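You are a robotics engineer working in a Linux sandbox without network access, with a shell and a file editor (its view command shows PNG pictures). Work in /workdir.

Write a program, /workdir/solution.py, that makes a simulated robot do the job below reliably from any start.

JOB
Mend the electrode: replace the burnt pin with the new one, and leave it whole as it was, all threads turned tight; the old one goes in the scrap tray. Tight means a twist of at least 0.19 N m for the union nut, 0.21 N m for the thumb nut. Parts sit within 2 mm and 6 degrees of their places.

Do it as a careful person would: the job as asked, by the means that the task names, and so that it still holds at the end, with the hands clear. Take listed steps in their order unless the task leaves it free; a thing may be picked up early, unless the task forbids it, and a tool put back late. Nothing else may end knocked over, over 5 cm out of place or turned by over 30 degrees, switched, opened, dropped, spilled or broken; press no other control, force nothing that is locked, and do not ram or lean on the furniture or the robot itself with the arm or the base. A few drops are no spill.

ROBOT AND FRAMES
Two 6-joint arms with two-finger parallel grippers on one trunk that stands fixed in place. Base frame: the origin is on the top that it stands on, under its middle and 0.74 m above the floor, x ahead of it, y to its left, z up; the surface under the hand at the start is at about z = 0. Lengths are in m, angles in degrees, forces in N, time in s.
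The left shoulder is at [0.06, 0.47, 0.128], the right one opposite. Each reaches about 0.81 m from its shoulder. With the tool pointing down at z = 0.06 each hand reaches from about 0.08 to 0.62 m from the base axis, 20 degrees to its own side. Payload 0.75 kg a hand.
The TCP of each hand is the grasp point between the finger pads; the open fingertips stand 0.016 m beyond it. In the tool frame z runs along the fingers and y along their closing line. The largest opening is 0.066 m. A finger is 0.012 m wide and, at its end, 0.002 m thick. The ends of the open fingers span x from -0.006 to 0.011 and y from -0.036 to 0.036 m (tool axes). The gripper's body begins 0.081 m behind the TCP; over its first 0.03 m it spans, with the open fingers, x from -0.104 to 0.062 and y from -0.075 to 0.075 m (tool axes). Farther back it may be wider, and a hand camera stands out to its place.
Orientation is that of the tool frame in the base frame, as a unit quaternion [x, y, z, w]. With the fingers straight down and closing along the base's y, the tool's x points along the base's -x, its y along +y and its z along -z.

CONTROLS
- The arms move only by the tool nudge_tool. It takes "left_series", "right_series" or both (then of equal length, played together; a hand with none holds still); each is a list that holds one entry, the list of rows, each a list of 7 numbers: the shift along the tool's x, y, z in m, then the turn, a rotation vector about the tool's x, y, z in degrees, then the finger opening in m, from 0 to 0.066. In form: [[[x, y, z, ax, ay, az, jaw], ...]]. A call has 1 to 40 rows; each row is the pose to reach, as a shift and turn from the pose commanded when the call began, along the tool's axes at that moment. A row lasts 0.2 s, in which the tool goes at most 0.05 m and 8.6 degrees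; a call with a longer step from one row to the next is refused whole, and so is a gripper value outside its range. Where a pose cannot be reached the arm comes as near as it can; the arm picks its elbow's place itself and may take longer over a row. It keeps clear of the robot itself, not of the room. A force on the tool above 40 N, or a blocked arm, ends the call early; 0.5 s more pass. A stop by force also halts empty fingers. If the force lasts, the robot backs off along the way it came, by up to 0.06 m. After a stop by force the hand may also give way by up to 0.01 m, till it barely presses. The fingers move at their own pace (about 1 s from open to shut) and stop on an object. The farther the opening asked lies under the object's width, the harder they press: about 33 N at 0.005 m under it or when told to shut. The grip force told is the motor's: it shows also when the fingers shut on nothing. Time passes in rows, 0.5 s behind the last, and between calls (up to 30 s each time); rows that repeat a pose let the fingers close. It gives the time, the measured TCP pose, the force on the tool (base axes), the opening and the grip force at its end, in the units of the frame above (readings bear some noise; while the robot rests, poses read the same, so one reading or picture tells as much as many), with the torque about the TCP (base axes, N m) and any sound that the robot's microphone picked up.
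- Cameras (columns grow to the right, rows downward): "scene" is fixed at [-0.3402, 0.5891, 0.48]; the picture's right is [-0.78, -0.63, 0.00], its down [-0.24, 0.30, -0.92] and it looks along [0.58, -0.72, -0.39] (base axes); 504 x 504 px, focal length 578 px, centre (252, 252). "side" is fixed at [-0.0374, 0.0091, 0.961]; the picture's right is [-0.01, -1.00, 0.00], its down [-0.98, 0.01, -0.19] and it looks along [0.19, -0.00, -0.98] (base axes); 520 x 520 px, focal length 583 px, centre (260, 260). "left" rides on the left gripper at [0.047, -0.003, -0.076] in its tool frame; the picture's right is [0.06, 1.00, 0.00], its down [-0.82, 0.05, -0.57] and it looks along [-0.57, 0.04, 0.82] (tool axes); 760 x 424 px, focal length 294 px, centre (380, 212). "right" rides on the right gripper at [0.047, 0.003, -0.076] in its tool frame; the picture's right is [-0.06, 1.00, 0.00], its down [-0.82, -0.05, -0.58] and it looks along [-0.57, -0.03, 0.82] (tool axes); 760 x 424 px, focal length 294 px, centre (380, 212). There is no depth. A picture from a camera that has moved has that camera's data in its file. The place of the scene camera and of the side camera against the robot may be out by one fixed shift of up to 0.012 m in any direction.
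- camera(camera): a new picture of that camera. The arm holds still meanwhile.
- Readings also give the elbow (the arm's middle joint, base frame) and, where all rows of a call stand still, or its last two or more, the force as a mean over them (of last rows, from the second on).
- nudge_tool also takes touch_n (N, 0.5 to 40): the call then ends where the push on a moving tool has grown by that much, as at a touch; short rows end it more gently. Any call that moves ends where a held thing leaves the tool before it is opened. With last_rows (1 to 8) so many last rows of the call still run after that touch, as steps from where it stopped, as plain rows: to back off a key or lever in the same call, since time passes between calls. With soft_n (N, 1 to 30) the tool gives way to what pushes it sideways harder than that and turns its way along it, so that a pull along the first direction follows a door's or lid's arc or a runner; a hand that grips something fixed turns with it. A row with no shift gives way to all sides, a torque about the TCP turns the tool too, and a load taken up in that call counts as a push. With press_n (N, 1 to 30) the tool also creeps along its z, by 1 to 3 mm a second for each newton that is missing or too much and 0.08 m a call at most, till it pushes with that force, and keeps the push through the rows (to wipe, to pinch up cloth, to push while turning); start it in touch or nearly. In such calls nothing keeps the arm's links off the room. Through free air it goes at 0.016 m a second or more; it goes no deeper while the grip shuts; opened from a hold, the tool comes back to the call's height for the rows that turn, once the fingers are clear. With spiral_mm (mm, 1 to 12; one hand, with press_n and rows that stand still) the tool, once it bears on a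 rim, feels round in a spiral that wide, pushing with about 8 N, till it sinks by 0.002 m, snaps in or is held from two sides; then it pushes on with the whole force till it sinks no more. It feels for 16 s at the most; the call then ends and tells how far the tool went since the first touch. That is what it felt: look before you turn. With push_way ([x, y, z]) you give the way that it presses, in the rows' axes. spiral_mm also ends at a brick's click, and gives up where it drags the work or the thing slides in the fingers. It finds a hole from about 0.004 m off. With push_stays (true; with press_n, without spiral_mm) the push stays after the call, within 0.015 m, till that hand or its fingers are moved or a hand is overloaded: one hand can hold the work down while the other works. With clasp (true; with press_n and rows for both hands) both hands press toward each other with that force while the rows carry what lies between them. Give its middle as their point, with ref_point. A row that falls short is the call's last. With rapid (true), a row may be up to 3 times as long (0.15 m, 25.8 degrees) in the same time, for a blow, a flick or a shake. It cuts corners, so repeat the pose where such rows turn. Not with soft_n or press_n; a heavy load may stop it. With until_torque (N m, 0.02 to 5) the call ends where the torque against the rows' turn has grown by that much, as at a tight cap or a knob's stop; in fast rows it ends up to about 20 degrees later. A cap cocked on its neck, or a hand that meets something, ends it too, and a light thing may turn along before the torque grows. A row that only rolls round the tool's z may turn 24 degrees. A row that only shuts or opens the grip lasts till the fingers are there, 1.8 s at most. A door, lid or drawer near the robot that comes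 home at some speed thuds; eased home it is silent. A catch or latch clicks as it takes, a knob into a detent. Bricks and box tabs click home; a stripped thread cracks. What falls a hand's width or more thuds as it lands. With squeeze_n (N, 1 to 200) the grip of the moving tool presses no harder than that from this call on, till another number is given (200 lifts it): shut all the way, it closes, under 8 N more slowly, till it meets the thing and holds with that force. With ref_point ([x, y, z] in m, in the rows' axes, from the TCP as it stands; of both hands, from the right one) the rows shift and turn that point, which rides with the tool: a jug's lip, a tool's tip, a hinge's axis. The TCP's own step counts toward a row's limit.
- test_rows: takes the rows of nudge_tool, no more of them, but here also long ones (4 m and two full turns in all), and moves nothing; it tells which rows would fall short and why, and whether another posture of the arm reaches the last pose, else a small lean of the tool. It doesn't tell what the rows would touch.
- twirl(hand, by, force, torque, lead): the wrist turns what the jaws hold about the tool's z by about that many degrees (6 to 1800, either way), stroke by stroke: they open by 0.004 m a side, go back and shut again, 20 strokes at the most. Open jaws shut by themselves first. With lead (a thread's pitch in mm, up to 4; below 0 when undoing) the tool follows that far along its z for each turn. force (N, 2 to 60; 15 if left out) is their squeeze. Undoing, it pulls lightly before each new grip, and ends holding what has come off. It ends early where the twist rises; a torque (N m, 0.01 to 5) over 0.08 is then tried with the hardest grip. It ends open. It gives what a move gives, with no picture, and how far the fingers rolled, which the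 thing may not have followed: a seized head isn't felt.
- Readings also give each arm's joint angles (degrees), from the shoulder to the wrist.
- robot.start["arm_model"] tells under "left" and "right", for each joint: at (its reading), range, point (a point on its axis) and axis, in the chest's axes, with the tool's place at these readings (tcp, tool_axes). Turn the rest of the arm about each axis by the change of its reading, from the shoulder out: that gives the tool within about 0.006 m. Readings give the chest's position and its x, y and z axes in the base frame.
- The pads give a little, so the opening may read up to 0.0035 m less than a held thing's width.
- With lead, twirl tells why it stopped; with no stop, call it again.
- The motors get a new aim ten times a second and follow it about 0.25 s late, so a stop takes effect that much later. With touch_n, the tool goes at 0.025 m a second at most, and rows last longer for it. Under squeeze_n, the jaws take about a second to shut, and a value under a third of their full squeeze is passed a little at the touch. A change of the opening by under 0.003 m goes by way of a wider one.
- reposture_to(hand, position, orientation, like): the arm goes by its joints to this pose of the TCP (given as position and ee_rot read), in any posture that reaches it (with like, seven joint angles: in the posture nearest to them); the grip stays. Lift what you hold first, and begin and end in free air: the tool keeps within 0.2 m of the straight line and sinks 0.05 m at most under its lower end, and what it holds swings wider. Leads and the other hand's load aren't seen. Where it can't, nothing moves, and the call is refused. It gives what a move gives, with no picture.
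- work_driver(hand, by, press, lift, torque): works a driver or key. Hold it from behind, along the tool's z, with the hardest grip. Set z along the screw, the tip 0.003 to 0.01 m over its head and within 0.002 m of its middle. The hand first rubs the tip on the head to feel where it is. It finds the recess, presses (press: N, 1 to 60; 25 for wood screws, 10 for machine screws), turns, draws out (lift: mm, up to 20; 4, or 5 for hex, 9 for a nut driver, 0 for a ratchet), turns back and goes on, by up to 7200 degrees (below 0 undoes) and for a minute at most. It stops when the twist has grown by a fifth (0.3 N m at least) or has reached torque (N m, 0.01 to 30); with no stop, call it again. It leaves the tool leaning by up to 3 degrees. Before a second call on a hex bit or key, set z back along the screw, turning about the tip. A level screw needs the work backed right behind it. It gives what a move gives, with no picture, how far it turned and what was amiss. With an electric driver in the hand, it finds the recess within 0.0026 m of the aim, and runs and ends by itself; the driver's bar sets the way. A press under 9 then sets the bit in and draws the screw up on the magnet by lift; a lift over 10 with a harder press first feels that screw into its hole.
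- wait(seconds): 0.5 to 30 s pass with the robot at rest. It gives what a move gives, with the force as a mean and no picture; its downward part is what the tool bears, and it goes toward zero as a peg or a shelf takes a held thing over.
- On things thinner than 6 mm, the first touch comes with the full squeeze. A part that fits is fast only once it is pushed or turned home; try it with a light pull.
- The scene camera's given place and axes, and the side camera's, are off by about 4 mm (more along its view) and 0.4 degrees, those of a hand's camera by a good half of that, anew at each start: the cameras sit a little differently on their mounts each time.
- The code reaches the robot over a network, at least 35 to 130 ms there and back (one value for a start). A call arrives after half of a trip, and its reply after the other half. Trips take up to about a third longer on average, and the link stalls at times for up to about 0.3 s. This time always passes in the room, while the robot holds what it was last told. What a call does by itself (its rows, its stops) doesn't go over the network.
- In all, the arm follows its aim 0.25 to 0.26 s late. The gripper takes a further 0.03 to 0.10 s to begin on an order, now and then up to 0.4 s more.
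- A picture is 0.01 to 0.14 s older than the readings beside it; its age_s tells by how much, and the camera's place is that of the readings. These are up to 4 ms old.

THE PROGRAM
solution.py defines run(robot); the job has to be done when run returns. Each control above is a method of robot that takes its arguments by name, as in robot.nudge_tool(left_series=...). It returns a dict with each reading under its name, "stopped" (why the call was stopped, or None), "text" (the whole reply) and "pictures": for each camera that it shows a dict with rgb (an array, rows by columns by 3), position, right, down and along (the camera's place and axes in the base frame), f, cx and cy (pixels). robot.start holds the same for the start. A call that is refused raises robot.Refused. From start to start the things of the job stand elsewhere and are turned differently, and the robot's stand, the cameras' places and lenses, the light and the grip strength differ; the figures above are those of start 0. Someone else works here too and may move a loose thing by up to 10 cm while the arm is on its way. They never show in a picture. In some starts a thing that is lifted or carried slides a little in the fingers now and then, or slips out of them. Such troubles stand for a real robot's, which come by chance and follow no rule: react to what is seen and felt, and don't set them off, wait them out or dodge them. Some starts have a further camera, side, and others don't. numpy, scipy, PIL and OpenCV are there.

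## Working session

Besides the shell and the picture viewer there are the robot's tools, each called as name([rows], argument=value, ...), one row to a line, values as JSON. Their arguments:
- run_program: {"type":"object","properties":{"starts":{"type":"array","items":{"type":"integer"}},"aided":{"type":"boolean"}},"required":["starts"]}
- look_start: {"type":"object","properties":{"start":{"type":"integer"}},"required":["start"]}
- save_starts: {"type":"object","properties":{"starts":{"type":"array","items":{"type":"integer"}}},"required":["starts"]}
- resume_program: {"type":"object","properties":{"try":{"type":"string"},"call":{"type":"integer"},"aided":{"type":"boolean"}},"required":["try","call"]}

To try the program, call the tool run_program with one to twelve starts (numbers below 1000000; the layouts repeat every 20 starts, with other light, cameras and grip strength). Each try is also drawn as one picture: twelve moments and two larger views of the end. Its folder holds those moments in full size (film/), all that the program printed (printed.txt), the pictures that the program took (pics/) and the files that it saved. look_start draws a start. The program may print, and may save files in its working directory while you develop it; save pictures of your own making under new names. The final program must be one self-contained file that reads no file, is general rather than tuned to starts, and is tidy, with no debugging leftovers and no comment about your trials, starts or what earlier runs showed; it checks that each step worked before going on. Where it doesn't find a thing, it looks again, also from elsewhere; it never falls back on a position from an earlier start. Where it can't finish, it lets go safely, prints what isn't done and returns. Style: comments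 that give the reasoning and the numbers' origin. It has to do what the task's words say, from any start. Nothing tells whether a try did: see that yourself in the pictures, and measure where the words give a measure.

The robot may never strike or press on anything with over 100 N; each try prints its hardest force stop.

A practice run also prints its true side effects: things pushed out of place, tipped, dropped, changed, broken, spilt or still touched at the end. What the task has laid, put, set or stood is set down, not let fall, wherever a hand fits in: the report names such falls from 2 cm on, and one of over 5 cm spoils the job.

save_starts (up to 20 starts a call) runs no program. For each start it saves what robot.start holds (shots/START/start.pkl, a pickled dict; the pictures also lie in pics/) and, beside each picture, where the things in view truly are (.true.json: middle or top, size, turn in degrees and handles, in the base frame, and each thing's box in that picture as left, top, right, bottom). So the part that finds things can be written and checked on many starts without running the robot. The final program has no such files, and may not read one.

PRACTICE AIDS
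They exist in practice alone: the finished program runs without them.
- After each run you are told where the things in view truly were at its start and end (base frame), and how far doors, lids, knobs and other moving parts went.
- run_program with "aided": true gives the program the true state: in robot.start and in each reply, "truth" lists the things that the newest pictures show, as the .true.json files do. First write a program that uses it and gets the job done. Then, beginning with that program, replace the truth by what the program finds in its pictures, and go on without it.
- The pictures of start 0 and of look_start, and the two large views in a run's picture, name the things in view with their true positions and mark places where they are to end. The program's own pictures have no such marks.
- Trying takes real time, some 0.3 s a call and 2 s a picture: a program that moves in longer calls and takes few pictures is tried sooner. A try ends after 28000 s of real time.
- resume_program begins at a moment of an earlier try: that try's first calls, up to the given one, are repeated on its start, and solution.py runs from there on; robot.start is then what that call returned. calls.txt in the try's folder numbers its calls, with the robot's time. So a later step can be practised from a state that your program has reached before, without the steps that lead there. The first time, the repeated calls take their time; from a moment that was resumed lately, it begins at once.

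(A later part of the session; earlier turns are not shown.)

```bash
cd /workdir; cat dev/p5_scene.py
```

```text
# ---------------------------------------------------------------- where things are, and ways between them

MARGIN = 0.012       # room kept in free moves, which stray by up to 6 mm
CRUISE = 0.078       # m over the bench on longer ways: that much above a standing pin, wherever it has got to
OVER_SEAT = (0.015, 1)   # so near a part's axis, at any height, it may have slid back onto the jig
CEILING = 0.32       # m: about as high as the hands reach with the fingers down
UPRIGHT = 12 * DEG   # a part that tilts less than this stands on its foot, or falls onto it
LEANING = (22, 68, 115, 155)   # tilts in degrees between those of rest, for a part that leans on something
FOUND = 0.58         # share of a shape's edges that a right pose explains at the least


class Scene:
    """Keeps track of all things, looks for them, and moves the hands among them."""

    def __init__(self, robot):
        self.arms = [Arm(robot, name) for name in ('left', 'right')]
        self.jig, self.trunk = Thing('jig', JIG), Thing('trunk', TRUNK, T=np.eye(4))
        self.feet = [Thing('arm', ARM_FOOT, T=pose([*arm.shoulder[:2], 0])) for arm in self.arms]
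        self.tray, self.holder = Thing('scrap tray', TRAY, RED, period=180), Thing('holder', HOLDER, period=90)
        self.thumb_nuts = [Part('thumb nut', THUMB_NUT, BRASS, (0, 51, 90, 180), (x, 82), free=97, width=27.4,
                                grip=18.5, belly=12, thread=(1.25, 6.4), tight=0.21) for x in STUDS]
        self.guard = Part('spatter guard', GUARD, BROWN, (0,), (0, 72), free=106, width=49.8, grip=17, belly=5,
                          period=180)
        self.union_nut = Part('union nut', UNION_NUT, BRASS, (0, 90, 180), (0, 52), free=106, width=41.4, grip=19,
                              belly=9, parted=29, thread=(1.5, 3.05), tight=0.19)
        self.face = Part('electrode face', FACE, COPPER, (0, 97, 180), (0, 60), free=106, width=23.8, grip=24.5,
                         belly=14, parted=20)
        self.sleeve = Part('sleeve', SLEEVE, None, (0, 90), (0, 50), free=106, width=16, grip=28.5, belly=12,
                           parted=14)
        self.pins = [Part(name, PIN, None, (0, 94), (0, 40), free=60, width=10, grip=50, belly=45)
                     for name in ('burnt pin', 'new pin')]
        self.old_pin, self.new_pin = self.pins
        self.assembly = [*self.thumb_nuts, self.guard, self.union_nut, self.face, self.sleeve, self.old_pin]
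        self.core = [self.union_nut, self.face, self.sleeve, *self.pins]   # each lies round the next
        self.electrode = Thing('electrode', JIG + [solid.moved(part.seat[:3, 3]) for part in self.assembly[:5]
                                                   for solid in part.shape], BROWN, period=180)
        self.things = [self.jig, self.trunk, *self.feet, self.tray, self.holder, self.new_pin, *self.assembly]
        self.bench, self.busy = None, None

    def known(self, *but):
        return [thing for thing in self.things if thing.T is not None and thing not in but]

    def arm_near(self, point):
        return min(self.arms, key=lambda arm: np.linalg.norm(arm.shoulder - point))

    # ---- moving among the things

    def obstacles(self, *but):
        clouds = [apply(thing.T, thing.cloud) for thing in self.known(*but)]
        return np.vstack(clouds + ([self.bench.cloud] if self.bench else []))

    @staticmethod
    def gap(arm, tool, points=np.empty((0, 3))):
        """How near the hand and what it holds come to the points or to the bench."""
        gap = hand_gaps(tool, arm.jaw, points).min()
        return min(gap, arm.holding.gap(tool @ arm.in_hand, points)) if arm.holding else gap

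    def cleared(self, arm, tool, points):
        """The tool pose, raised till the hand and what it holds have room."""
        points = points[np.linalg.norm(points[:, :2] - tool[:2, 3], axis=1) < 0.23]
        while tool[2, 3] < CEILING and (gap := self.gap(arm, tool, points)) < MARGIN:
            tool = raised(tool, max(MARGIN - gap, 0.004))
        return tool

    def travel(self, arm, goal):
        """Goes to the goal, or as far above it as leaves room. The way is straight for the joints, so the
        wrist turns the way that it can, and it is lifted over whatever stands near it."""
        if self.busy not in (None, arm):
            self.rest(self.busy)
        self.busy = arm
        points = self.obstacles(arm.holding)
        goal = self.cleared(arm, goal, points)
        end = arm.posture(goal)
        if end is None:
            raise Trouble(f'the {arm.name} arm does not reach {goal[:3, 3].round(3)}')
        x = untwist(inv(arm.tool) @ goal)
        rows = int(max(np.linalg.norm(x[:3]) / 0.022, np.linalg.norm(x[3:]) / (6 * DEG),
                       abs(end[5] - arm.q[5]) / (9 * DEG))) + 1
        way = [arm.model(q, arm.errors)[0] for q in np.linspace(arm.q, end, 2 * rows + 1)]
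        need = np.array([self.cleared(arm, tool, points)[2, 3] for tool in way])
        # Each needed height holds 15 mm to both sides, since the arm cuts corners, and falls off beyond.
        along = np.r_[0, np.cumsum([np.linalg.norm((a - b)[:2, 3]) + 0.1 * np.linalg.norm((a - b)[:3, 1])
                                    for a, b in zip(way, way[1:])])]
        lifted = need > [tool[2, 3] + 1e-6 for tool in way]
        heights = (np.where(lifted, need, 0) - 1.5 * np.maximum(np.abs(along - along[:, None]) - 0.015, 0)).max(1)
        if along[-1] > 0.03:
            heights = np.maximum(heights, [tool[2, 3] + CRUISE - self.gap(arm, tool) for tool in way])
        way = [raised(tool, max(z - tool[2, 3], 0)) for tool, z in zip(way, heights)][::2]
        way = [tool for tool in way if np.abs(tool - arm.tool).max() > 1e-4 and np.abs(tool - goal).max() > 1e-4]
        if not arm.move(*way, goal, step=0.03):
            raise Trouble(f'the {arm.name} arm was stopped on its way: {arm.reply["stopped"]}')

    def rest(self, arm):
        """Back over its own side, where it is out of the other arm's way and above all things."""
        self.busy = arm
        self.travel(arm, fingers_down([0.17, arm.side * 0.31, 0.25], 0))
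        self.busy = None

    def look_down(self, arm, point, yaw=0.0):
        """A picture taken with the open, empty hand at the point, or raised and turned from there as
        little as gives it room; None if that is out of reach."""
        arm.jaw = WIDE_OPEN
        points = self.obstacles()
        goals = [self.cleared(arm, fingers_down(point, yaw + more * DEG), points) for more in range(-160, 161, 40)]
        for goal in sorted(goals, key=lambda goal: goal[2, 3] + 0.04 * abs(wrap(yaw_of(goal) - yaw))):
            if goal[2, 3] < min(point[2] + 0.12, CEILING) and arm.posture(goal) is not None:
                self.travel(arm, goal)
                return self.look(arm)
        return None

    # ---- seeing

    def look(self, arm):
        """Takes a picture. Where the jig is near, it also tells anew where the hand truly is."""
        view = arm.look()
        if arm.holding:
            arm.holding.T = arm.tool @ arm.in_hand
        if np.linalg.norm((arm.tool - self.jig.T)[:2, 3]) < 0.075:
            self.sight(view, self.jig, self.known(self.jig))
        return view

    def sight(self, view, landmark, others):
        arm, back = view.arm, inv(view.arm.camera(view))
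        expected, J = arm.expect(view.q, self.jig.T, arm.errors)
        carry = adjoint(inv(arm.lens @ expected))
        fit = view.match(expected, J @ arm.doubt @ J.T + carry @ spread(0.5, 0.2) @ carry.T, landmark.shape,
                         [(other.shape, back @ other.T) for other in others])
        if fit.share > FOUND - 0.08:
            arm.learn(view.q, self.jig.T, fit)
        return fit.share > FOUND - 0.08

    def in_front(self, view, thing, T):
        """The other things that may hide this one at pose T, with their poses in the camera's frame."""
        back = inv(view.arm.camera(view))
        here = apply(back @ T, thing.middle)
        others = []
        for other in self.known(thing):
            there = apply(back, other.place)
            nearest = here * np.clip(there @ here / (here @ here), 0, 1)
            if np.linalg.norm(there - nearest) < thing.size + other.size:
                others.append((other.shape, back @ other.T))
        return others

    def fit(self, view, thing, T, doubt, slide=True):
        """Fits the thing near the pose T. The fit's pose is in the bench's frame."""
        camera = view.arm.camera(view)
        fit = view.match(inv(camera) @ T, doubt, thing.shape, self.in_front(view, thing, T), slide)
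        # A pin's polished steel fades into the bench along half of its outline, so more has to speak for it:
        # lying, the streak of light on its shank; standing, that few edges are about that chance could line up.
        if thing in self.pins and tilt_of(T) > 45 * DEG:
            fit.share += 0.2 * view.streak(*apply(fit.T, np.outer([PIN[1].z0, PIN[1].z1], UP)), PIN[1].r)
        elif thing in self.pins and tilt_of(T) < UPRIGHT:
            fit.share += 0.6 * max(0.3 - view.clutter(apply(fit.T, thing.cloud)), 0)
        fit.T = camera @ fit.T
        return fit

    def floors(self, point):
        """The heights on which a loose thing may lie near this point."""
        levels = [0.0]
        for thing, level in ((self.jig, PLATE_TOP), (self.tray, TRAY_FLOOR), (self.holder, HOLDER_FLOOR),
                             (self.holder, self.holder.high[2]), (self.guard, self.guard.high[2])):
            if thing.T is not None:
                outside = (np.abs(apply(inv(thing.T), point) - thing.middle) - (thing.high - thing.middle))[:2].max()
                if outside < 0.01:
                    levels.append(thing.T[2, 3] + level)
        return levels

    def possible(self, thing, T):
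        """The tray and the holder stand on the bench. A part is not where its twin is, does not reach into
        the bench or another thing by more than a picture can err, and leans only where there is something to lean on."""
        place, points = apply(T, thing.middle), apply(T, thing.cloud)
        if not isinstance(thing, Part):
            return len(self.floors(place)) == 1
        if points[:, 2].min() < -0.003:
            return False
        near = [other for other in self.known(thing) if np.linalg.norm(other.place - place) < thing.size + other.size]
        for other in near:
            inside = np.any([solid.contains(apply(inv(other.T), points), -0.002) for solid in other.shape], axis=0)
            if inside.mean() > 0.05 or other.shape is thing.shape and np.linalg.norm(other.place - place) < 0.01:
                return False
        rests = np.abs(np.array(thing.rests) * DEG - tilt_of(T)).min() < UPRIGHT
        return rests or cKDTree(points).query(self.obstacles(thing), distance_upper_bound=0.01)[0].min() < 0.01

    def guesses(self, view, thing, uv, reach):
        """For each tilt that the thing may have, its best pose on the line of sight through uv."""
        camera = view.arm.camera(view)
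        eye, ray = camera[:3, 3], camera[:3, :3] @ view.ray(uv)
        floors, tilts = {0.0}, thing.rests
        if isinstance(thing, Part):
            tilts += LEANING
            floors = {floor for z in (0.01, 0.09) for floor in self.floors(eye + ray * (z - eye[2]) / ray[2])}
        for tilt in tilts:
            tried = []
            for floor in floors:
                for rot in thing.turns(tilt):
                    height = apply(thing.resting(eye, floor, rot), thing.middle)[2]
                    T = thing.resting(eye + ray * (height - eye[2]) / ray[2], floor, rot)
                    slid = view.slide(inv(camera) @ T, thing.shape, reach)
                    place = apply(camera @ slid.T, thing.middle)
                    place = eye + (place - eye) * (height - eye[2]) / (place[2] - eye[2])
                    if not floor or floor in self.floors(place):
                        tried.append((slid.share * slid.count ** 0.25, thing.resting(place, floor, rot)))
            # Before an arm has learnt its errors, the bench seems higher or lower and aslant to it.
            doubts = ([2, 2, 0.5], [1.5, 1.5, 10]) if view.arm.calibrated else (8, [6, 6, 10])
            fits = [self.fit(view, thing, T, spread(*doubts, T), False)
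                    for _, T in sorted(tried, key=lambda pair: -pair[0])[:3]]
            fits = [fit for fit in fits if self.possible(thing, fit.T)]
            if fits:
                yield max(fits, key=lambda fit: fit.score)

    def spot(self, view, thing):
        """The best fits of the thing in this picture. It is looked for where the picture has its tint or,
        if it has none, edges that no known thing explains."""
        camera = view.arm.camera(view)
        eye, size = camera[:3, 3], min(thing.size, 0.05)
        # A patch is as wide as the thing. On a slim one it may lie toward either end.
        size, radius = np.array([size, min(size, np.median(thing.high - thing.low))]) * view.f / eye[2]
        mask = view.tinted(thing.tint) if thing.tint else (view.slope > 0.03) & ~self.bench.foreign_pixels(view)
        for other in self.known(thing):
            seen = inv(camera) @ other.T
            if not thing.tint and other in (self.jig, self.tray, self.holder, self.guard):
                mask &= ~view.near_edges(seen, other.shape, 4)
            for solid, cloud in zip(other.shape, other.clouds):
                # Flat pieces, which it may lie on, are left out only where they have its tint.
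                if other.tint == thing.tint if thing.tint else not solid.core.any():
                    mask &= ~view.outline(apply(seen, cloud), 3)
        patches = []
        for uv in view.patches(mask, radius, 0.08):
            ray = camera[:3, :3] @ view.ray(uv)
            point = eye + ray * (thing.middle[2] - eye[2]) / ray[2]
            # Beyond 50 degrees from straight down, things are too far off to be made out.
            if ray[2] < -0.64 and (not self.bench or self.bench.surrounds(point, thing.size + 0.02)):
                patches.append(uv)
        fits = [fit for uv in patches[:6] for fit in self.guesses(view, thing, uv, size - 0.4 * radius + 4)]
        return sorted((fit for fit in fits if fit.share > FOUND - 0.08), key=lambda fit: -fit.score)[:4]

    def best_spot(self, views, thing):
        """The view that shows the thing best, and its fit there; None if none shows it."""
        found = [(view, fit) for view in views for fit in self.spot(view, thing) if fit.share > FOUND]
        return max(found, key=lambda pair: pair[1].score, default=None)

    def measure(self, view, thing):
        """Puts the thing's pose right if it shows within some millimetres of where it should be."""
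        fit = self.fit(view, thing, thing.T, spread([3, 3, 1], [0.7, 0.7, 4], thing.T))
        # A part on its seat has no more than 2 mm of play.
        found = fit.share > FOUND and (not self.at_seat(thing) or self.at_seat(thing, fit.T))
        if found:
            thing.T = fit.T
        return found

    def at_seat(self, thing, T=None, within=(0.0025, 0.003)):
        """Whether the thing is a part that lies so near its seat, across the axis and along it. One picture
        tells the height to about 1.5 mm, and a part that has not gone home stands 5 mm high or more."""
        if not isinstance(thing, Part):
            return False
        off = ((thing.T if T is None else T) - self.jig.T @ thing.seat)[:3, 3]
        return np.hypot(*off[:2]) < within[0] and abs(off[2]) < within[1]

    def seated(self, view, part):
        """Whether the picture shows the part on its seat."""
        seat = self.jig.T @ part.seat
        fit = self.fit(view, part, seat, spread([0.7, 0.7, 3], [3, 3, 1], seat), False)
        return fit.share > FOUND - 0.08 and self.at_seat(part, fit.T) and tilt_of(fit.T) < 5 * DEG

    def on_axis(self, view, part):
        """The part's best fit at any height over its seat, where it ends if it sticks or slides back."""
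        seat = self.jig.T @ part.seat
        doubt = spread([0.7, 0.7, 3], [3, 3, 1], seat)
        return max((self.fit(view, part, raised(seat, height), doubt, False)
                    for height in np.arange(0, part.free - seat[2, 3], 0.006)), key=lambda fit: fit.score)

    def inspect(self, thing, place):
        """Looks at the place from close above and from two sides, which tells top from bottom, and sets
        the thing's pose if both pictures bear one out."""
        arm = self.arm_near(place)
        views = [self.look_down(arm, place + (0.035 + thing.size) * UP, yaw * arm.side * DEG) for yaw in (0, -80)]
        if None in views:
            return False
        found = []
        for first, second in zip(views, views[::-1]):
            seen = apply(inv(arm.camera(first)), place)
            fits = list(self.guesses(first, thing, first.project(seen), first.f * 0.012 / seen[2]))
            if self.at_seat(thing, pose(place), OVER_SEAT):
                fits.append(self.on_axis(first, thing))
            fits += [self.fit(first, thing, fit.T, spread(2, 8), False) for fit in fits]   # it may lean on something
            for fit in fits:
                other = self.fit(second, thing, fit.T, spread(1, 2), False)
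                # A score of 20 takes some 130 edge points, more than chance lines up.
                if fit.share + other.share > 2 * FOUND and other.share > FOUND - 0.08 \
                        and fit.score + other.score > 20 and self.possible(thing, fit.T):
                    found.append((fit.score + other.score, fit.T @ twist(untwist(inv(fit.T) @ other.T) / 2)))
        if found:
            thing.T = max(found, key=lambda pair: pair[0])[1]
        return bool(found)

    def likely_places(self, thing, was):
        """Where a lost thing may be: back on the jig, standing right under where it was, or wherever it
        seems to show in pictures taken ever farther from there. The hand stays on this side of the leaflet
        and of the bench's edge."""
        if self.at_seat(thing, was, OVER_SEAT):
            yield apply(self.jig.T @ thing.seat, thing.middle)
        elif thing in self.pins:   # standing, a pin is little more than a dot from high above
            yield np.r_[was[:2, 3], thing.middle[2] + np.mean(self.floors(was[:3, 3]))]
        for step in (0, -0.09, 0.09, -0.18, 0.18, -0.27, 0.27):
            for way, turned in (([1, 0], False), ([0, 1], True)):
                point = np.r_[apply(was, thing.middle)[:2] + step * np.array(way), 0.12 + 1.5 * thing.size]
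                if not step or self.bench.open_between(self.jig.place, point):
                    arm = self.arm_near(point)
                    view = self.look_down(arm, point, -turned * arm.side * np.pi / 2)
                    for fit in self.spot(view, thing) if view else ():
                        yield apply(fit.T, thing.middle)

    # ---- the first look round

    def scan(self, arm, x):
        """Pictures from high up over the arm's own half of the bench, looking across it. The clear strip of
        a picture is 0.17 m deep there, so steps of 0.1 m leave no gaps."""
        views = []
        for y in (0.34, 0.24, 0.14):
            self.travel(arm, fingers_down([x, arm.side * y, 0.27], -arm.side * np.pi / 2))
            views.append(arm.look())
        return views

    def survey(self):
        """Finds the electrode, the tray, the new pin and the bare bench; looks on where one is missing."""
        for arm in self.arms:   # the leaflet, 0.27 m tall, may stand right before the hands
            arm.move(fingers_down([*arm.tool[:2, 3], 0.31], 0), fingers_down([0.17, arm.side * 0.31, 0.28], 0), step=0.035)
        views = []
        for x in (0.14, 0.26, 0.02):
            views += [view for arm in self.arms for view in self.scan(arm, x)]
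            if self.make_out(views):
                return
        missing = [thing.name for thing in (self.jig, self.tray, self.holder) if thing.T is None]
        raise Trouble('not found: ' + ', '.join(missing))

    def make_out(self, views):
        if self.jig.T is None and not self.find_electrode(views):
            return False
        for thing in (self.tray, self.holder):
            self.bench = Bench(views, self.jig, self.known())
            found = self.best_spot(views, thing) if thing.T is None else None
            if found:
                thing.T = upright([*found[1].T[:2, 3], 0], yaw_of(found[1].T))
        if self.holder.T is None or self.tray.T is None:
            return False
        self.new_pin.T = raised(self.holder.T, HOLDER_FLOOR)
        self.bench = Bench(views, self.jig, self.known())
        return True

    def find_electrode(self, views):
        """The first sighting fixes the jig's place for good; all that follows is measured against it."""
        found = [self.best_spot([view for view in views if view.arm is arm], self.electrode) for arm in self.arms]
        if None in found:
            return False
        self.jig.T = upright([*found[0][1].T[:2, 3], 0], yaw_of(found[0][1].T))
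        for view, fit in found:
            flipped = abs(wrap(yaw_of(fit.T) - yaw_of(self.jig.T))) > np.pi / 2
            seen = inv(view.arm.camera(view)) @ fit.T @ upright([0, 0, 0], flipped * np.pi)
            view.arm.learn(view.q, self.jig.T, view.match(seen, spread(5, 3), self.electrode.shape, (), False))
        for view in views:
            if view not in dict(found):
                self.sight(view, self.electrode, ())
        stand = twist(np.mean([arm.errors[8:14] for arm in self.arms], axis=0))
        for thing in (self.trunk, *self.feet):
            thing.T = stand @ thing.T
        for part in self.assembly:
            part.T = self.jig.T @ part.seat
        return True

    def calibrate(self, arm):
        """Learns the arm's errors where it will work: over the electrode, from three sides."""
        seen = 0
        for height, yaw in ((0.18, -60), (0.16, 60), (0.14, 0), (0.16, -30), (0.14, 30)):
            self.travel(arm, fingers_down(self.jig.T[:3, 3] + height * UP, yaw * arm.side * DEG))
            seen += self.sight(arm.look(), self.electrode, ())
            if seen == 3:
                arm.practised = True
                return
        raise Trouble(f'the {arm.name} camera does not make out the electrode from near by')
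```

```bash
cd /workdir; sed -n 1,260p dev/p6_job.py
```

```text
# ---------------------------------------------------------------- the job

SLOW = 0.006          # m a row, for a part that slides on a stud, on the pin or in the bore
ON_AXIS = (0.004, 1)  # so near its own axis, at any height, a part is guided by the jig


class Job(Scene):

    # ---- choosing grips and places

    def roomiest(self, arm, jaw, choices, points, room=0.005):
        """Of (tool pose, drawback) pairs, the one that best weighs the room for the hand, on its way straight
        down too, against the drawback (in m of room). None if none is within reach and leaves the
        gripper's body that `room`."""
        points = points[np.linalg.norm(points[:, :2] - choices[0][0][:2, 3], axis=1) < 0.25]
        rated = []
        for tool, drawback in choices:
            fingers, body = np.min([hand_gaps(raised(tool, height), jaw, points)
                                    for height in np.arange(0, 0.08, 0.015)], axis=0)
            if fingers > 0.001 and body > room:
                rated.append((2 * min(fingers, 0.006) + min(body, 0.02) - drawback, tool))
        rated.sort(key=lambda pair: -pair[0])
        return next((tool for _, tool in rated
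                     if all(arm.posture(raised(tool, height)) is not None for height in (0, 0.1))), None)

    def hold_for(self, arm, part, T, in_hand, room=0.005):
        """The tool pose for the part at T, turned about the vertical in any way that makes no difference to it."""
        choices = []
        for spin in np.arange(0, 360, part.period or 30) * DEG:
            yaw = spin if part.period else spin - yaw_of(T @ inv(in_hand))
            tool = upright(T[:3, 3], yaw) @ pose(rot=T[:3, :3]) @ inv(in_hand)
            # Turned a little toward the far side, the last joint has the most room and the camera a free view.
            drawback = 0.002 * abs(wrap(yaw_of(tool) + arm.side * 10 * DEG))
            choices.append((tool, drawback + (0.05 if part.period and arm.holding and spin else 0)))
        return self.roomiest(arm, part.jaw, choices, self.obstacles(part), room)

    def grip_for(self, arm, part):
        """The grip from above for a part that stands; None if it has fallen over or is hemmed in."""
        if not isinstance(part, Part) or tilt_of(part.T) > UPRIGHT:
            return None
        return self.hold_for(arm, part, upright(part.T[:3, 3], yaw_of(part.T)), part.upright_hold)

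    def free_places(self, arm, part):
        """Poses for the part on bare bench on the arm's side, the nearest first. Each leaves 25 mm for the
        fingers all round, and 40 mm to the bench's border. A fallen part may roll, and needs a leaning hand:
        for it, places come first that are 80 mm from all things and a hand's length from the tall ones."""
        points = self.obstacles(part)
        taken = cKDTree(points[points[:, 2] < 0.15, :2])
        cells = self.bench.cells[::2, ::2].reshape(-1, 3)
        cells = cells[((cells - self.jig.place)[:, 1] * arm.side > 0) & (self.bench.room_at(cells) > 0.05)]
        room = taken.query(cells[:, :2])[0]
        cost = np.linalg.norm(cells - part.place * [1, 1, 0], axis=1)
        if tilt_of(part.T) > UPRIGHT:
            from_tall = cKDTree(points[points[:, 2] > 0.04, :2]).query(cells[:, :2])[0]
            cost += 5 * (np.maximum(0.08 - room, 0) + np.maximum(0.18 - from_tall, 0))
        for cell in cells[room > 0.03][np.argsort(cost[room > 0.03])]:
            for spin in (0, np.pi / 2)[:2 if part.period else 1]:
                T = upright(cell, yaw_of(self.jig.T) + spin)
                outline = apply(T, part.cloud[::3])
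                if self.bench.room_at(outline).min() > 0.04 and taken.query(outline[:, :2])[0].min() > 0.025:
                    yield T

    def place_for(self, arm):
        """A pose on the bench for the held part, as nearly upright as the hand has ample room for. From
        there a squat part tips on toward its foot by itself."""
        part = arm.holding
        part.T = arm.tool @ arm.in_hand
        held, level = tilt_of(part.T), turn(np.arctan2(part.T[1, 2], part.T[0, 2]) * UP)
        places = list(itertools.islice(self.free_places(arm, part), 0, 300, 1 if held < UPRIGHT else 20))
        for tilt in np.arange(max(held - 110 * DEG, 0), max(held, UPRIGHT), 4 * DEG):
            rot = level @ turn([0, tilt - held, 0]) @ level.T @ part.T[:3, :3]
            for place in places:
                T = place if part.period else part.resting(place[:3, 3], 0, rot)
                if self.hold_for(arm, part, T, arm.in_hand, 0.018 if held < UPRIGHT else 0.008) is not None:
                    return T
        raise Trouble(f'there is no room on the bench for the {part.name}')

    # ---- taking up

    def hover(self, arm, thing):
        """A picture from over the thing; from over its grip if it is a part that stands."""
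        grip = self.grip_for(arm, thing)
        if grip is not None:
            return self.look_down(arm, grip[:3, 3] + 0.045 * UP, yaw_of(grip))
        return self.look_down(arm, thing.place + (0.035 + thing.size) * UP, -arm.side * np.pi / 2)

    def confirm(self, thing, lean):
        """The arm for the thing, if a picture from over it shows it where it should be. That is the nearer
        arm, reckoned from `lean` to the left of the thing."""
        arm = self.arm_near(thing.place + [0, lean, 0])
        if not arm.practised:
            self.calibrate(arm)
        view = self.hover(arm, thing)
        return arm if view and self.measure(view, thing) else None

    def locate(self, thing, lean=0.0):
        """Makes sure where the thing is now, and gives the arm for it. While it is being looked for, it
        counts as being nowhere."""
        was, looked = thing.T, []
        arm = None if thing.astray else self.confirm(thing, lean)
        if arm:
            return arm
        thing.T = None
        try:
            for place in self.likely_places(thing, was):
                if all(np.linalg.norm(place - other) > 0.01 for other in looked):
                    looked.append(place)
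                    arm = self.inspect(thing, place) and self.confirm(thing, lean)
                    if arm:
                        return arm
                    thing.T = None
            raise Trouble(f'the {thing.name} is nowhere to be seen')
        finally:
            thing.astray = not arm
            thing.T = thing.T if arm else was

    def grasp(self, arm, part, grip):
        """Brings the open fingers straight down round the part."""
        arm.jaw = part.jaw
        shift, angle = arm.miss(grip)
        if np.hypot(*shift[:2]) > 0.008 or angle > 8 * DEG:
            self.travel(arm, raised(grip, 0.04))
        arm.settle(raised(grip, max(arm.tool[2, 3] - grip[2, 3], 0)), 2 * MM)
        arm.move(grip, step=0.008, touch_n=25)
        if arm.tool[2, 3] > grip[2, 3] + 0.007:
            raise Trouble(f'the fingers do not get down to the {part.name}')
        arm.settle(grip, 0.8 * MM, touch_n=25)

    def close_on(self, arm, part):
        arm.set_jaw(0)
        if not -0.0045 < arm.opening - part.width < 0.002:   # the pads give by up to 3.5 mm
            raise Trouble(f'the fingers did not close on the {part.name}')
        arm.holding, arm.in_hand = part, inv(arm.tool) @ part.T
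        arm.in_hand[1, 3] -= apply(arm.in_hand, np.array([0, 0, part.belly]))[1]   # the fingers centre it

    def take(self, part, lean=0.0):
        """Finds the part, stands it up or unscrews it as need be, and lifts it clear. Gives the arm."""
        for _ in range(7):
            arm = self.locate(part, lean)
            grip = self.grip_for(arm, part)
            if grip is not None:
                break
            part.astray = True   # whatever comes of it, it has to be looked at afresh
            self.stand_up(arm, part)
        else:
            raise Trouble(f'the {part.name} will not stand')
        part.T = upright(part.T[:3, 3], yaw_of(part.T))
        on_jig = self.at_seat(part, within=ON_AXIS)
        self.grasp(arm, part, grip)
        if on_jig and part.pitch:
            self.unscrew(arm, part)
        elif on_jig or self.measure(self.look(arm), part):   # a loose part may have been moved meanwhile
            self.close_on(arm, part)
        else:
            raise Trouble(f'the {part.name} is not between the fingers')
        if on_jig:
            self.draw_off(arm)
        else:
            arm.move(raised(arm.tool, 0.02), step=SLOW)
        return arm

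    def draw_off(self, arm):
        """Lifts the held part along its axis till it is free. Rubbing on the loose part inside it, it can take
        that one along; so partway up it is moved round in a small circle, which lets that drop back."""
        part = arm.holding
        foot = arm.tool @ arm.in_hand

        def tool_at(height):
            return pose([*(self.jig.T @ part.seat)[:2, 3], height], foot[:3, :3]) @ inv(arm.in_hand)

        inner = next((other for other in self.core[self.core.index(part) + 1:] if self.at_seat(other)), None) \
            if part in self.core else None
        partway = tool_at(part.seat[2, 3] + part.parted)
        for again in range(3):
            if inner and (again or arm.tool[2, 3] < partway[2, 3]):
                arm.move(partway, step=SLOW, free=not again, touch_n=12 if again else 30)
                arm.move(*(pose([0.0015 * np.cos(a), 0.0015 * np.sin(a), 0]) @ partway
                           for a in np.arange(9) * np.pi / 4), free=False)
                arm.settle(partway, 0.8 * MM)
            arm.move(tool_at(part.free + (0.02 if inner else 0.008)), step=SLOW)   # from there the inner one shows
            if not inner or self.seated(self.look(arm), inner):
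                return
        inner.astray = True

    def stand_up(self, arm, part):
        """Grips a fallen part with the hand leaning toward its top, and sets it down on free bench with the
        hand leaning the other way; that turns it by up to 110 degrees. One that stands hemmed in is
        fetched out in the same way."""
        part.T = raised(part.T, max(-apply(part.T, part.cloud)[:, 2].min(), 0))   # pictures tell depth least well
        tilt, axis = tilt_of(part.T), part.T[:3, 2]
        headings = [np.arctan2(axis[1], axis[0])] if np.sin(tilt) > np.sin(UPRIGHT) else np.arange(12) * np.pi / 6
        if part.period:
            headings = [yaw_of(part.T), yaw_of(part.T) + np.pi]
        shifts = (0, -0.007, -0.014) if part in self.pins else (0,)   # along a pin's shank, clear of its head
        choices = [(leaning(apply(part.T, (part.belly + shift) * UP), heading, lean, flip) @ pose(-PAD),
                    0.06 * abs(min(tilt, 45 * DEG) - lean) + 0.2 * abs(shift))
                   for heading in headings for flip in (0, np.pi) for lean in np.arange(-45, 46, 5) * DEG
                   for shift in shifts]
        grip = self.roomiest(arm, part.jaw, choices, self.obstacles(part))
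        if grip is None:
            self.drag_out(arm, part)
        else:
            self.grasp(arm, part, grip)
            self.close_on(arm, part)
            arm.move(raised(arm.tool, 0.02), step=SLOW)
            self.put_aside(arm)

    def drag_out(self, arm, part):
        """Draws a part that the fingers can't get round 30 mm toward open bench, with their shut tips on its
        top or in its hole."""
        points, outline = self.obstacles(part), apply(part.T, part.cloud)
        taken = cKDTree(points[(points[:, 2] > outline[:, 2].min() + 0.003) & (points[:, 2] < 0.15), :2])
        way = max((0.03 * turn(a * UP)[0] for a in np.arange(16) * np.pi / 8), key=lambda way: sum(
            np.minimum(taken.query((outline + share * way)[:, :2])[0], 0.03).mean() for share in (0.3, 1)))
        top = np.r_[part.place[:2], outline[np.linalg.norm((outline - part.place)[:, :2], axis=1) < 0.025, 2].max()]
        tool = self.roomiest(arm, 0, [(leaning(top, heading, lean) @ pose([-PAD[0], 0, -TIP]), 0.02 * abs(lean))
                                      for heading in np.arange(12) * np.pi / 6 for lean in (0, 30 * DEG, -30 * DEG)],
                             points)
        if tool is None:
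            raise Trouble(f'the fingers have no room to get at the {part.name}')
        arm.jaw = 0
        self.travel(arm, raised(tool, 0.02))
        arm.settle(raised(tool, 0.01), MM)
        self.lower(arm, raised(tool, -0.004))
        arm.move(raised(arm.tool, -0.002), pose(way) @ raised(arm.tool, -0.002), step=0.003, free=False, touch_n=20)
        self.withdraw(arm)

    # ---- setting down

    def check_hold(self, view):
        """Finds how the part sits in the fingers. It can slide along the pads and swing about the line
        between them; where it doesn't show as it was, all such slides and swings are tried."""
        arm, part = view.arm, view.arm.holding
        about_pads = adjoint(inv(arm.in_hand) @ pose(PAD))
        doubt = about_pads @ spread([1.5, 0.4, 2], [0.7, 3, 0.7]) @ about_pads.T

        def fit_from(swing, x, z):
            in_hand = pose(PAD + [x * MM, 0, z * MM], turn([0, swing * DEG, 0])) @ pose(-PAD) @ arm.in_hand
            return view.match(inv(arm.lens) @ in_hand, doubt, part.shape, (), False)

        def best(starts):
            return max((fit_from(*start) for start in starts), key=lambda fit: fit.score)

        # A slide along a pin or a sleeve changes few of its edges, so that is always tried.
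        fit, slid = fit_from(0, 0, 0), best((0, 0, z) for z in (-5, 5, 10, 15))
        fit = slid if slid.score > fit.score + 4 else fit
        if fit.share < FOUND + 0.04:
            swung = best(itertools.product((-24, -12, 0, 12, 24), (-5, 0, 5), (-5, 0, 5, 10)))
            fit = swung if swung.share > fit.share + 0.15 else fit   # the best of so many gains 0.1 by chance
        if fit.share > FOUND - 0.08:
            arm.in_hand = arm.lens @ fit.T

    def lower(self, arm, tool):
        """Goes straight down to the tool pose and 1.5 mm beyond; tells how far above it the hand was held up."""
        for _ in range(3):
            before = arm.tool[2, 3]
            arm.move(raised(tool, -0.0015), step=0.005, free=False, touch_n=15)
            if arm.tool[2, 3] < tool[2, 3] + 0.0005 or arm.tool[2, 3] > before - 0.001:
```

```bash
cd /workdir; sed -n 260,520p dev/p6_job.py; cat dev/hooks.py dev/t_drop.py dev/t_pin.py dev/dbg.py
```

```text
            if arm.tool[2, 3] < tool[2, 3] + 0.0005 or arm.tool[2, 3] > before - 0.001:
                break
        return arm.tool[2, 3] - tool[2, 3]

    def put(self, arm, T, entry, within):
        """Brings the part to T, straight down from `entry` above it, where it is lined up to `within`, and
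        lets go. Tells whether it got there; if not, it is still held."""
        part = arm.holding
        tool = self.hold_for(arm, part, T, arm.in_hand)
        if tool is not None:
            self.travel(arm, raised(tool, entry))
            self.check_hold(self.look(arm))
            tool = self.hold_for(arm, part, T, arm.in_hand)
        if tool is None:
            return False
        if arm.miss(tool)[1] > 8 * DEG:
            self.travel(arm, raised(tool, entry))
        arm.settle(raised(tool, entry), within)
        # A part that has not gone home on the jig stands 5 mm high or more; on the bench, what could be in
        # the way is at least as thick as the guard.
        if self.lower(arm, tool) > (0.003 if self.at_seat(part, T, ON_AXIS) else 0.007):
            return False
        self.release(arm)
        return True

    def release(self, arm):
        part, arm.holding = arm.holding, None
        part.T = arm.tool @ arm.in_hand
        arm.set_jaw(part.jaw)

    def withdraw(self, arm):
        """Straight up, till the fingers are above what they have let go of."""
        arm.move(raised(arm.tool, max(0.04, CRUISE + TIP - arm.tool[2, 3])), step=0.01)

    def put_aside(self, arm):
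        """Sets the held part on free bench. A place where it meets something is kept clear of from then on."""
        for _ in range(3):
            T = self.place_for(arm)
            done = self.put(arm, T, 0.012, 2 * MM)
            self.withdraw(arm)
            if done:
                return
            self.things.append(Thing('something', [Solid(0, 28, 15, '', hollow=True)], T=pose(T[:3, 3] * [1, 1, 0])))
        raise Trouble(f'the {arm.holding.name} cannot be set down')

    # ---- threads

    def stroke(self, arm):
        """The range of the last joint through which the hand can roll here, clear of the trunk and the leaflet."""
        points = np.vstack([apply(self.trunk.T, self.trunk.cloud), self.bench.cloud])
        ends = []
        for way in (-1, 1):
            angle = 0
            while abs(arm.rolled + angle + way * 3 * DEG) < 166 * DEG and hand_gaps(
                    arm.tool @ upright([0, 0, 0], angle + way * 3 * DEG), WIDE_OPEN, points)[1] > MARGIN:
                angle += way * 3 * DEG
            ends.append(arm.rolled + angle)
        if ends[1] - ends[0] < np.pi / 2:
            raise Trouble('the hand has no room to turn')
        return ends

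    def centre(self, arm, nut, turns, within=0.8 * MM, offset=0.0):
        """Sets the open fingers round the nut as it stands so many turns above its seat."""
        height = nut.grip + nut.pitch * np.clip(turns, 0, nut.turns_on)
        arm.settle(fingers_down((self.jig.T @ nut.seat)[:3, 3] + height * UP, yaw_of(arm.tool)) @ pose([-offset, 0, 0]),
                   within)

    def unscrew(self, arm, nut):
        """Undoes the nut, stroke by stroke, till it follows a light pull. Ends holding it."""
        loosely, start = nut.width + 0.007, arm.rolled
        low, high = self.stroke(arm)
        for more in (0, 0.9, 0.9, 0.9):
            goal = max(nut.turns_on + 0.4, nut.undone + more)
            while nut.undone < goal - 0.01:
                angle = min(high - low, (goal - nut.undone) * 2 * np.pi)
                arm.roll(low + angle - arm.rolled, loosely)
                self.centre(arm, nut, nut.undone, 1.2 * MM)
                arm.roll(-angle, 0, nut.pitch * angle / (2 * np.pi))
                if arm.opening < nut.width - 0.0045:
                    raise Trouble(f'the fingers missed the {nut.name}')
                nut.undone += angle / (2 * np.pi)
            arm.roll(start - arm.rolled, loosely)
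            self.centre(arm, nut, nut.turns_on, offset=PAD[0])
            nut.T = self.jig.T @ nut.loose
            self.close_on(arm, nut)
            # The soft arm may trail by 6 mm, so a free nut rises by at least half of this.
            held = arm.tool
            arm.move(raised(held, 0.012), step=SLOW, free=False, touch_n=20)
            if arm.tool[2, 3] > held[2, 3] + 0.005:
                return
            arm.move(held, free=False)
            arm.holding = None
        raise Trouble(f'the {nut.name} does not come off')

    def screw_on(self, arm, nut):
        """Runs the nut down till the twist rises, then tightens it in small steps."""
        loosely, turns, idle = nut.width + 0.007, 0, []
        low, high = self.stroke(arm)
        angle = high - low
        # The thread may take up to one turn to catch. Strokes that can reach the seat go at half the speed,
        # since a stop takes effect 0.25 s late.
        while turns < nut.turns_on + 2.5:
            arm.roll(low - arm.rolled, loosely)
            self.centre(arm, nut, nut.turns_on - max(turns - 0.5, 0), 1.2 * MM)
            turns += angle / (2 * np.pi)
            nut.undone = max(nut.turns_on - turns, 0)
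            if not arm.roll(angle, 0, -nut.pitch * angle / (2 * np.pi), until_torque=0.1,
                            rate=(23 if turns < nut.turns_on - 0.3 else 12) * DEG):
                turns -= (high - arm.rolled) / (2 * np.pi)
                if turns > nut.turns_on - 0.6:
                    break
            else:
                idle.append(arm.torque)
        else:
            raise Trouble(f'the {nut.name} does not run down')
        self.tighten(arm, nut, max(np.median(idle), 0) if idle else 0.05, (low + high) / 2)

    def tighten(self, arm, nut, idle, middle):
        """The twist is the wrist's torque less that of free running. It is brought 0.1 N m above what is asked,
        five times the reading's noise. It grows by about 0.017 N m a degree."""
        for _ in range(3):
            arm.roll(middle - 30 * DEG - arm.rolled, nut.width + 0.007)
            self.centre(arm, nut, 0, offset=PAD[0])   # off the pads' middle, the nut walks out under this load
            arm.set_jaw(0)
            twists = [0.0]
            while arm.rolled < middle + 30 * DEG and np.mean(twists[-2:]) < nut.tight + 0.1:
                arm.roll(np.clip((nut.tight + 0.1 - twists[-1]) / 0.035, 1.5, 5) * DEG, 0, hold=2)
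                twists.append(arm.torque - idle)
            arm.set_jaw(nut.jaw)
            if max(np.convolve(twists, [0.5, 0.5], 'valid')) > nut.tight + 0.06:
                return
        raise Trouble(f'the {nut.name} does not come tight')

    # ---- the steps

    def lay_aside(self, part):
        arm = self.take(part, -self.tray_side * 0.02)
        self.put_aside(arm)
        self.locate(part)

    def scrap(self, pin):
        """Stands the pin in the tray, and looks at both afterwards. One that fell in is set down anew."""
        if pin.astray or not self.in_tray(pin):
            self.locate(self.tray)
            arm = self.take(pin, self.tray_side * 0.09)
            if not self.put(arm, upright(self.tray.T[:3, 3] * [1, 1, 0] + TRAY_FLOOR * UP), 0.03, 2 * MM):
                raise Trouble(f'the {pin.name} does not go down into the tray')
            self.withdraw(arm)
        self.locate(self.tray)
        self.locate(pin)
        if not self.in_tray(pin):
            raise Trouble(f'the {pin.name} is not in the tray')

    def in_tray(self, pin):
        return (np.abs(apply(inv(self.tray.T) @ pin.T, pin.cloud))[:, :2] < self.tray.high[:2]).all()

    def install(self, part):
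        arm = self.take(part)
        T = self.jig.T @ part.loose
        for _ in range(3):
            if self.put(arm, T, part.free + 0.004 - T[2, 3], 0.4 * MM):
                break
            if self.at_seat(part, arm.tool @ arm.in_hand, ON_AXIS):
                self.draw_off(arm)
        else:
            raise Trouble(f'the {part.name} does not go down into its place')
        if part.pitch:
            part.undone = part.turns_on
            self.screw_on(arm, part)
        self.withdraw(arm)
        part.T = self.jig.T @ part.seat
        view = self.hover(arm, part)
        if not (view and self.seated(view, part)):
            part.astray = True
            raise Trouble(f'the {part.name} is not on its seat')

    def free_hand(self, arm):
        """After trouble: a part still held is left on the jig if it is caught there, else set on the bench."""
        part = arm.holding
        if part:
            part.T = arm.tool @ arm.in_hand
            caught = self.at_seat(part, within=ON_AXIS) and part.T[2, 3] < part.free - 0.003
            if arm.opening > 0.003 and not caught:
                try:
                    return self.put_aside(arm)
                except Slipped:
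                    part.T = arm.tool @ arm.in_hand
                except Trouble:   # with no better place, it goes down where it is
                    arm.move(raised(arm.tool, -apply(arm.tool @ arm.in_hand, part.cloud)[:, 2].min()),
                             step=SLOW, free=False, touch_n=12)
            self.release(arm)
            part.astray = True
        elif arm.jaw == 0:
            arm.set_jaw(arm.opening + 0.01)
        self.withdraw(arm)

    def do(self, step, part):
        for _ in range(5):
            try:
                return step(part)
            except Trouble as trouble:
                print(f'{trouble}; trying again')
                if self.busy:
                    self.free_hand(self.busy)
        raise Trouble(f'gave up on the {part.name}')

    def steps(self):
        """Off from the top down, on again in the reverse order. The first step makes sure of the new pin
        before anything is taken apart, and the last is a check of the tray."""
        self.tray_side = np.sign((self.tray.place - self.jig.place)[1])
        nuts = sorted(self.thumb_nuts, key=lambda nut: -self.tray_side * nut.place[1])
        covers = [*nuts, self.guard, self.union_nut, self.face, self.sleeve]
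        return [(self.locate, self.new_pin), *((self.lay_aside, part) for part in covers), (self.scrap, self.old_pin),
                *((self.install, part) for part in [self.new_pin, *covers[::-1]]), (self.scrap, self.old_pin)]

    def leave(self):
        """Lets go of whatever is still held, and takes the hand away from the work."""
        arm = self.busy
        if arm:
            if arm.holding or arm.jaw == 0:
                self.free_hand(arm)
            self.rest(arm)


def run(robot):
    job, steps = Job(robot), None
    try:
        job.survey()
        steps = job.steps()
        while steps:
            job.do(*steps[0])
            steps.pop(0)
        print('The electrode is mended, and the burnt pin is in the scrap tray.')
    except Exception as trouble:   # whatever it was, the hand has to let go and leave
        left = ', '.join(f'{step.__name__.replace("_", " ")} {part.name}' for step, part in steps or ())
        print(f'Stopped: {trouble}. Not done: {left or "the whole job"}.')
    try:
        job.leave()
    except Trouble as trouble:
        print(f'The hand could not be taken away: {trouble}.')
G={}
def P(*a): print(G['r'].n,f"{G['r'].clock:.0f}s",*a)
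def hook(cls,name,after=None,before=None):
    f=getattr(cls,name)
    def g(s,*a,**k):
        b=before(s,*a,**k) if before else None
        r=f(s,*a,**k)
        if after: after(s,r,b,*a,**k)
        return r
    setattr(cls,name,g)
def base(job):
    # world frame -> true base frame, from the jig's true pose
    if 'jig' not in G: return inv(job.trunk.T)
    y=min((np.pi/2,-np.pi/2),key=lambda y:abs(wrap(y-yaw_of(job.jig.T))))
    return upright([*G['jig'][:2],0],y)@inv(job.jig.T)
def vs(job,thing,T=None):
    T=thing.T if T is None else T
    p=apply(base(job)@T,thing.middle); t=truth(G['r'],thing.name,p)
    s=f'{thing.name} at {p*1000} tilt {tilt_of(T)/DEG:.1f}'
    if t: s+=f" err {(p-t['centre'])*1000} true tilt {t['tilt']} yaw {t['yaw']}"
    return s
def snap(view):
    job=G['job']; a=view.arm
    open(f'v_{G["r"].n}.pkl','wb').write(dumps(dict(n=G['r'].n,arm=a.name,rgb=view.rgb,f=view.f,q=view.q,opening=view.opening,errors=a.errors,lens=a.lens,camera=a.camera(view),
        things=[(t.name,t.T) for t in job.things],holding=a.holding and job.things.index(a.holding),in_hand=a.in_hand,truth=G['r'].truth,base=base(job) if job.jig.T is not None else None)))
hook(Arm,'look',lambda s,r,b:snap(r))
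def keep(s,r,b,*a,**k): G['fit']=r
hook(View,'match',keep)
hook(Scene,'sight',lambda s,r,b,view,*a:P('sight',view.arm.name,f"{G['fit'].share:.2f} {G['fit'].count}",(view.arm.tool-b)[:3,3]*1000),lambda s,view,*a:view.arm.tool)
hook(Scene,'measure',lambda s,r,b,view,thing:P('measure',r,f"{G['fit'].share:.2f} {G['fit'].count}",vs(s,thing),'moved',(thing.T-b)[:3,3]*1000),lambda s,view,thing:thing.T)
hook(Scene,'inspect',lambda s,r,b,thing,place:P('inspect',r,apply(base(s),place)*1000,vs(s,thing) if r else ''))
hook(Scene,'likely_places',None,lambda s,thing,was:P('SEARCH',vs(s,thing,was)))
hook(Scene,'calibrate',lambda s,r,b,arm:P('calibrated',arm.name,'zero',arm.errors[:6]/DEG,'jig in base',(inv(twist(arm.errors[8:14]))@s.jig.T)[:2,3]*1000,'by trunk',(inv(s.trunk.T)@s.jig.T)[:2,3]*1000))
def ch(s,r,b,view):
    a=view.arm; x=untwist(a.in_hand@pose([0,0,a.holding.belly]) @inv(b@pose([0,0,a.holding.belly])))
    bl=np.array([0,0,a.holding.belly])
    P('hold',f"{G['fit'].share:.2f} {G['fit'].count}",'belly',apply(a.in_hand,bl)*1000,'shift',(apply(a.in_hand,bl)-apply(b,bl))*1000,'turn',x[3:]/DEG,vs(s,a.holding,a.tool@a.in_hand))
hook(Job,'check_hold',ch,lambda s,view:view.arm.in_hand)
hook(Job,'close_on',lambda s,r,b,arm,part:P('closed',arm.name,part.name,round(arm.opening*1000,1),'yaw',round(yaw_of(arm.tool)/DEG),'lean',round(180-tilt_of(arm.tool)/DEG),'belly',apply(arm.in_hand,np.array([0,0,part.belly]))*1000))
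hook(Job,'lower',lambda s,r,b,arm,tool:P('lower',r,'entry miss',b*1000,'end miss',arm.miss(tool)[0]*1000,'F',arm.reply[arm.name+'_force']),lambda s,arm,tool:arm.miss(tool)[0][:2])
hook(Scene,'seated',lambda s,r,b,view,part:P('seated',r,f"{G['fit'].share:.2f} {G['fit'].count}",vs(s,part,G['fit'].T)))
hook(Job,'stroke',lambda s,r,b,arm:P('stroke',np.array(r)/DEG))
def rl(s,r,b,angle,jaw,*a,**k):
    if jaw==0: P('roll',round(angle/DEG,1),'did',round((s.rolled-b)/DEG,1),'T',s.torque,'o',round(s.opening*1000,1),'tool',apply(base(G['job']),s.tool[:3,3])*1000)
hook(Arm,'roll',rl,lambda s,*a,**k:s.rolled)
def run(robot):
    robot=G['r']=Spy(robot); t0=time.time(); out=sys.stdout; sys.stdout=open('dev.txt','w',buffering=1)
    try:
        if RESUME_STATE:
            job,first,jig=restore(robot); G['job']=job
            if jig: G['jig']=jig
        else:
            t=truth(robot,'spatter guard')
            if t: G['jig']=t['centre']
            job=G['job']=Job(robot); job.survey(); first=0; job.plan=[(f.__name__,p) for f,p in job.steps()]
            P('surveyed',vs(job,job.tray),vs(job,job.new_pin))
        main(robot,job,first)
    except Exception: print(traceback.format_exc())
    finally:
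        print('real',round(time.time()-t0),'cpu',round(time.process_time()))
        pickle.dump(robot.log,open('log.pkl','wb'))
        sys.stdout.close(); sys.stdout=out; L=open('dev.txt').read().split('\n')
        print(sum('trying again' in l for l in L),'retries;',sum('SEARCH' in l for l in L),'searches;',' | '.join(l[:80] for l in L[-4:] if l))
def main(robot,job,first):
    for k,(name,part) in enumerate(job.plan):
        if k<first: continue
        checkpoint(robot,(job,k,G.get('jig'))); P('=====',k,name,part.name)
        job.do(getattr(job,name),part)
    job.rest(job.busy); P('DONE')
# dev: drop parts early in a lift
_rng=np.random.default_rng(int(time.time()*1000)%100000); G['drop']=None
_move=Arm.move
def _drop(s):
    G['drop']=None
    P('DROP',vs(G['job'],s.holding,s.tool@s.in_hand))
    s.jaw=0; w=min(s.opening+0.008,0.066)
    s.take(s.robot.nudge_tool(**{s.name+'_series':[[[0,0,0,0,0,0,w]]*2+[[0,0,0,0,0,0,0]]*2]}))
    raise Slipped('dropped '+s.holding.name)
def _mv(s,*goals,**k):
    if G['drop'] and s.holding:
        z=G['z0']+G['drop']; last=s.tool
        for i,g in enumerate(goals):
            if g[2,3]>z:
                sh=np.clip((z-last[2,3])/(g[2,3]-last[2,3]+1e-9),0.05,1)
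                _move(s,*goals[:i],last@twist(sh*untwist(inv(last)@g)),**k); _drop(s)
            last=g
    return _move(s,*goals,**k)
Arm.move=_mv
hook(Job,'close_on',lambda s,r,b,arm,part:G.update(z0=arm.tool[2,3]))
hook(Job,'stand_up',lambda s,r,b,arm,part:P('stood',vs(s,part)),lambda s,arm,part:P('STAND_UP',vs(s,part)))
hook(Job,'drag_out',None,lambda s,arm,part:P('DRAG',vs(s,part)))
def main(robot,job,first):
    for k,(name,part) in enumerate(job.plan):
        if k<first: continue
        checkpoint(robot,(job,k,G.get('jig'))); P('=====',k,name,part.name)
        chance=0.25 if part.name=='thumb nut' else 1 if 'pin' in part.name else 0.6
        G['drop']=_rng.uniform(0.03,0.06) if _rng.random()<chance else None
        job.do(getattr(job,name),part)
    job.leave(); P('DONE')
def main(robot,job,first):
    for k in range(first,2):
        checkpoint(robot,(job,k,G.get('jig'))); P('=====',k)
        G['drop']=_rng.uniform(0.045,0.065)
        def step(part):
            if robot.clock>650: raise RuntimeError('long')
            arm=job.take(part)
            if G['drop']: arm.move(raised(arm.tool,0.07))
            job.put_aside(arm); job.locate(part)
        job.do(step,job.new_pin)
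    job.leave(); P('DONE')


import pickle, base64, zlib, time, sys, io, copyreg, traceback, functools
np.set_printoptions(precision=1, suppress=True, linewidth=250)
class Spy:
    """dev only: counts and logs calls"""
    def __init__(s, robot):
        s._r=robot; s.start=robot.start; s.Refused=robot.Refused; s.n=RESUME_CALL; s.log=[]; s.truth=robot.start.get('truth'); s.clock=0
    def __getattr__(s,name):
        if name.startswith('_'): raise AttributeError(name)
        def f(**k):
            r=getattr(s._r,name)(**k)
            s.n+=1
            s.truth=r.get('truth',s.truth); s.clock=r.get('clock',s.clock)
            s.log.append((s.n,name,k,{a:b for a,b in r.items() if a not in('pictures',)}))
            if r.get('stopped'): print(s.n,'STOPPED',r['stopped'][:90])
            for l in r.get('text','').split('\n'):
                if 'heard' in l or 'short' in l: print(s.n,'TEXT',l[:200])
            return r
        return f
def truth(robot,name,near=None):
    name={'sleeve':'insulating sleeve','electrode face':'copper electrode face'}.get(name,name)
    L=[t for t in robot.truth or [] if t['name']==name and 'centre' in t]
    if not L: return None
    return min(L,key=lambda t:np.linalg.norm(np.array(t['centre'][:2])-near[:2])) if near is not None else L[0]
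class _P(pickle.Pickler):
    def persistent_id(s,o):
        if isinstance(o,Spy): return 'spy'
        if isinstance(o,type) and globals().get(o.__name__) is o and o.__module__==Spy.__module__: return 'cls:'+o.__name__
    def reducer_override(s,o):
        if type(o).__module__==Spy.__module__ and not isinstance(o,type) and globals().get(type(o).__name__) is type(o):
            return (copyreg._reconstructor,(type(o),object,None),o.__dict__)
        return NotImplemented
def dumps(state):
    b=io.BytesIO(); _P(b).dump(state); return zlib.compress(b.getvalue(),1)
def loads(data,robot=None):
    class U(pickle.Unpickler):
        def persistent_load(s,i): return robot if i=='spy' else globals()[i[4:]]
    return U(io.BytesIO(zlib.decompress(data))).load()
def checkpoint(robot,state):
    open(f'ck_{robot.n}.pkl','wb').write(dumps(state)); print('checkpoint',robot.n)
def restore(robot):
    return loads(base64.b64decode(RESUME_STATE),robot)
```

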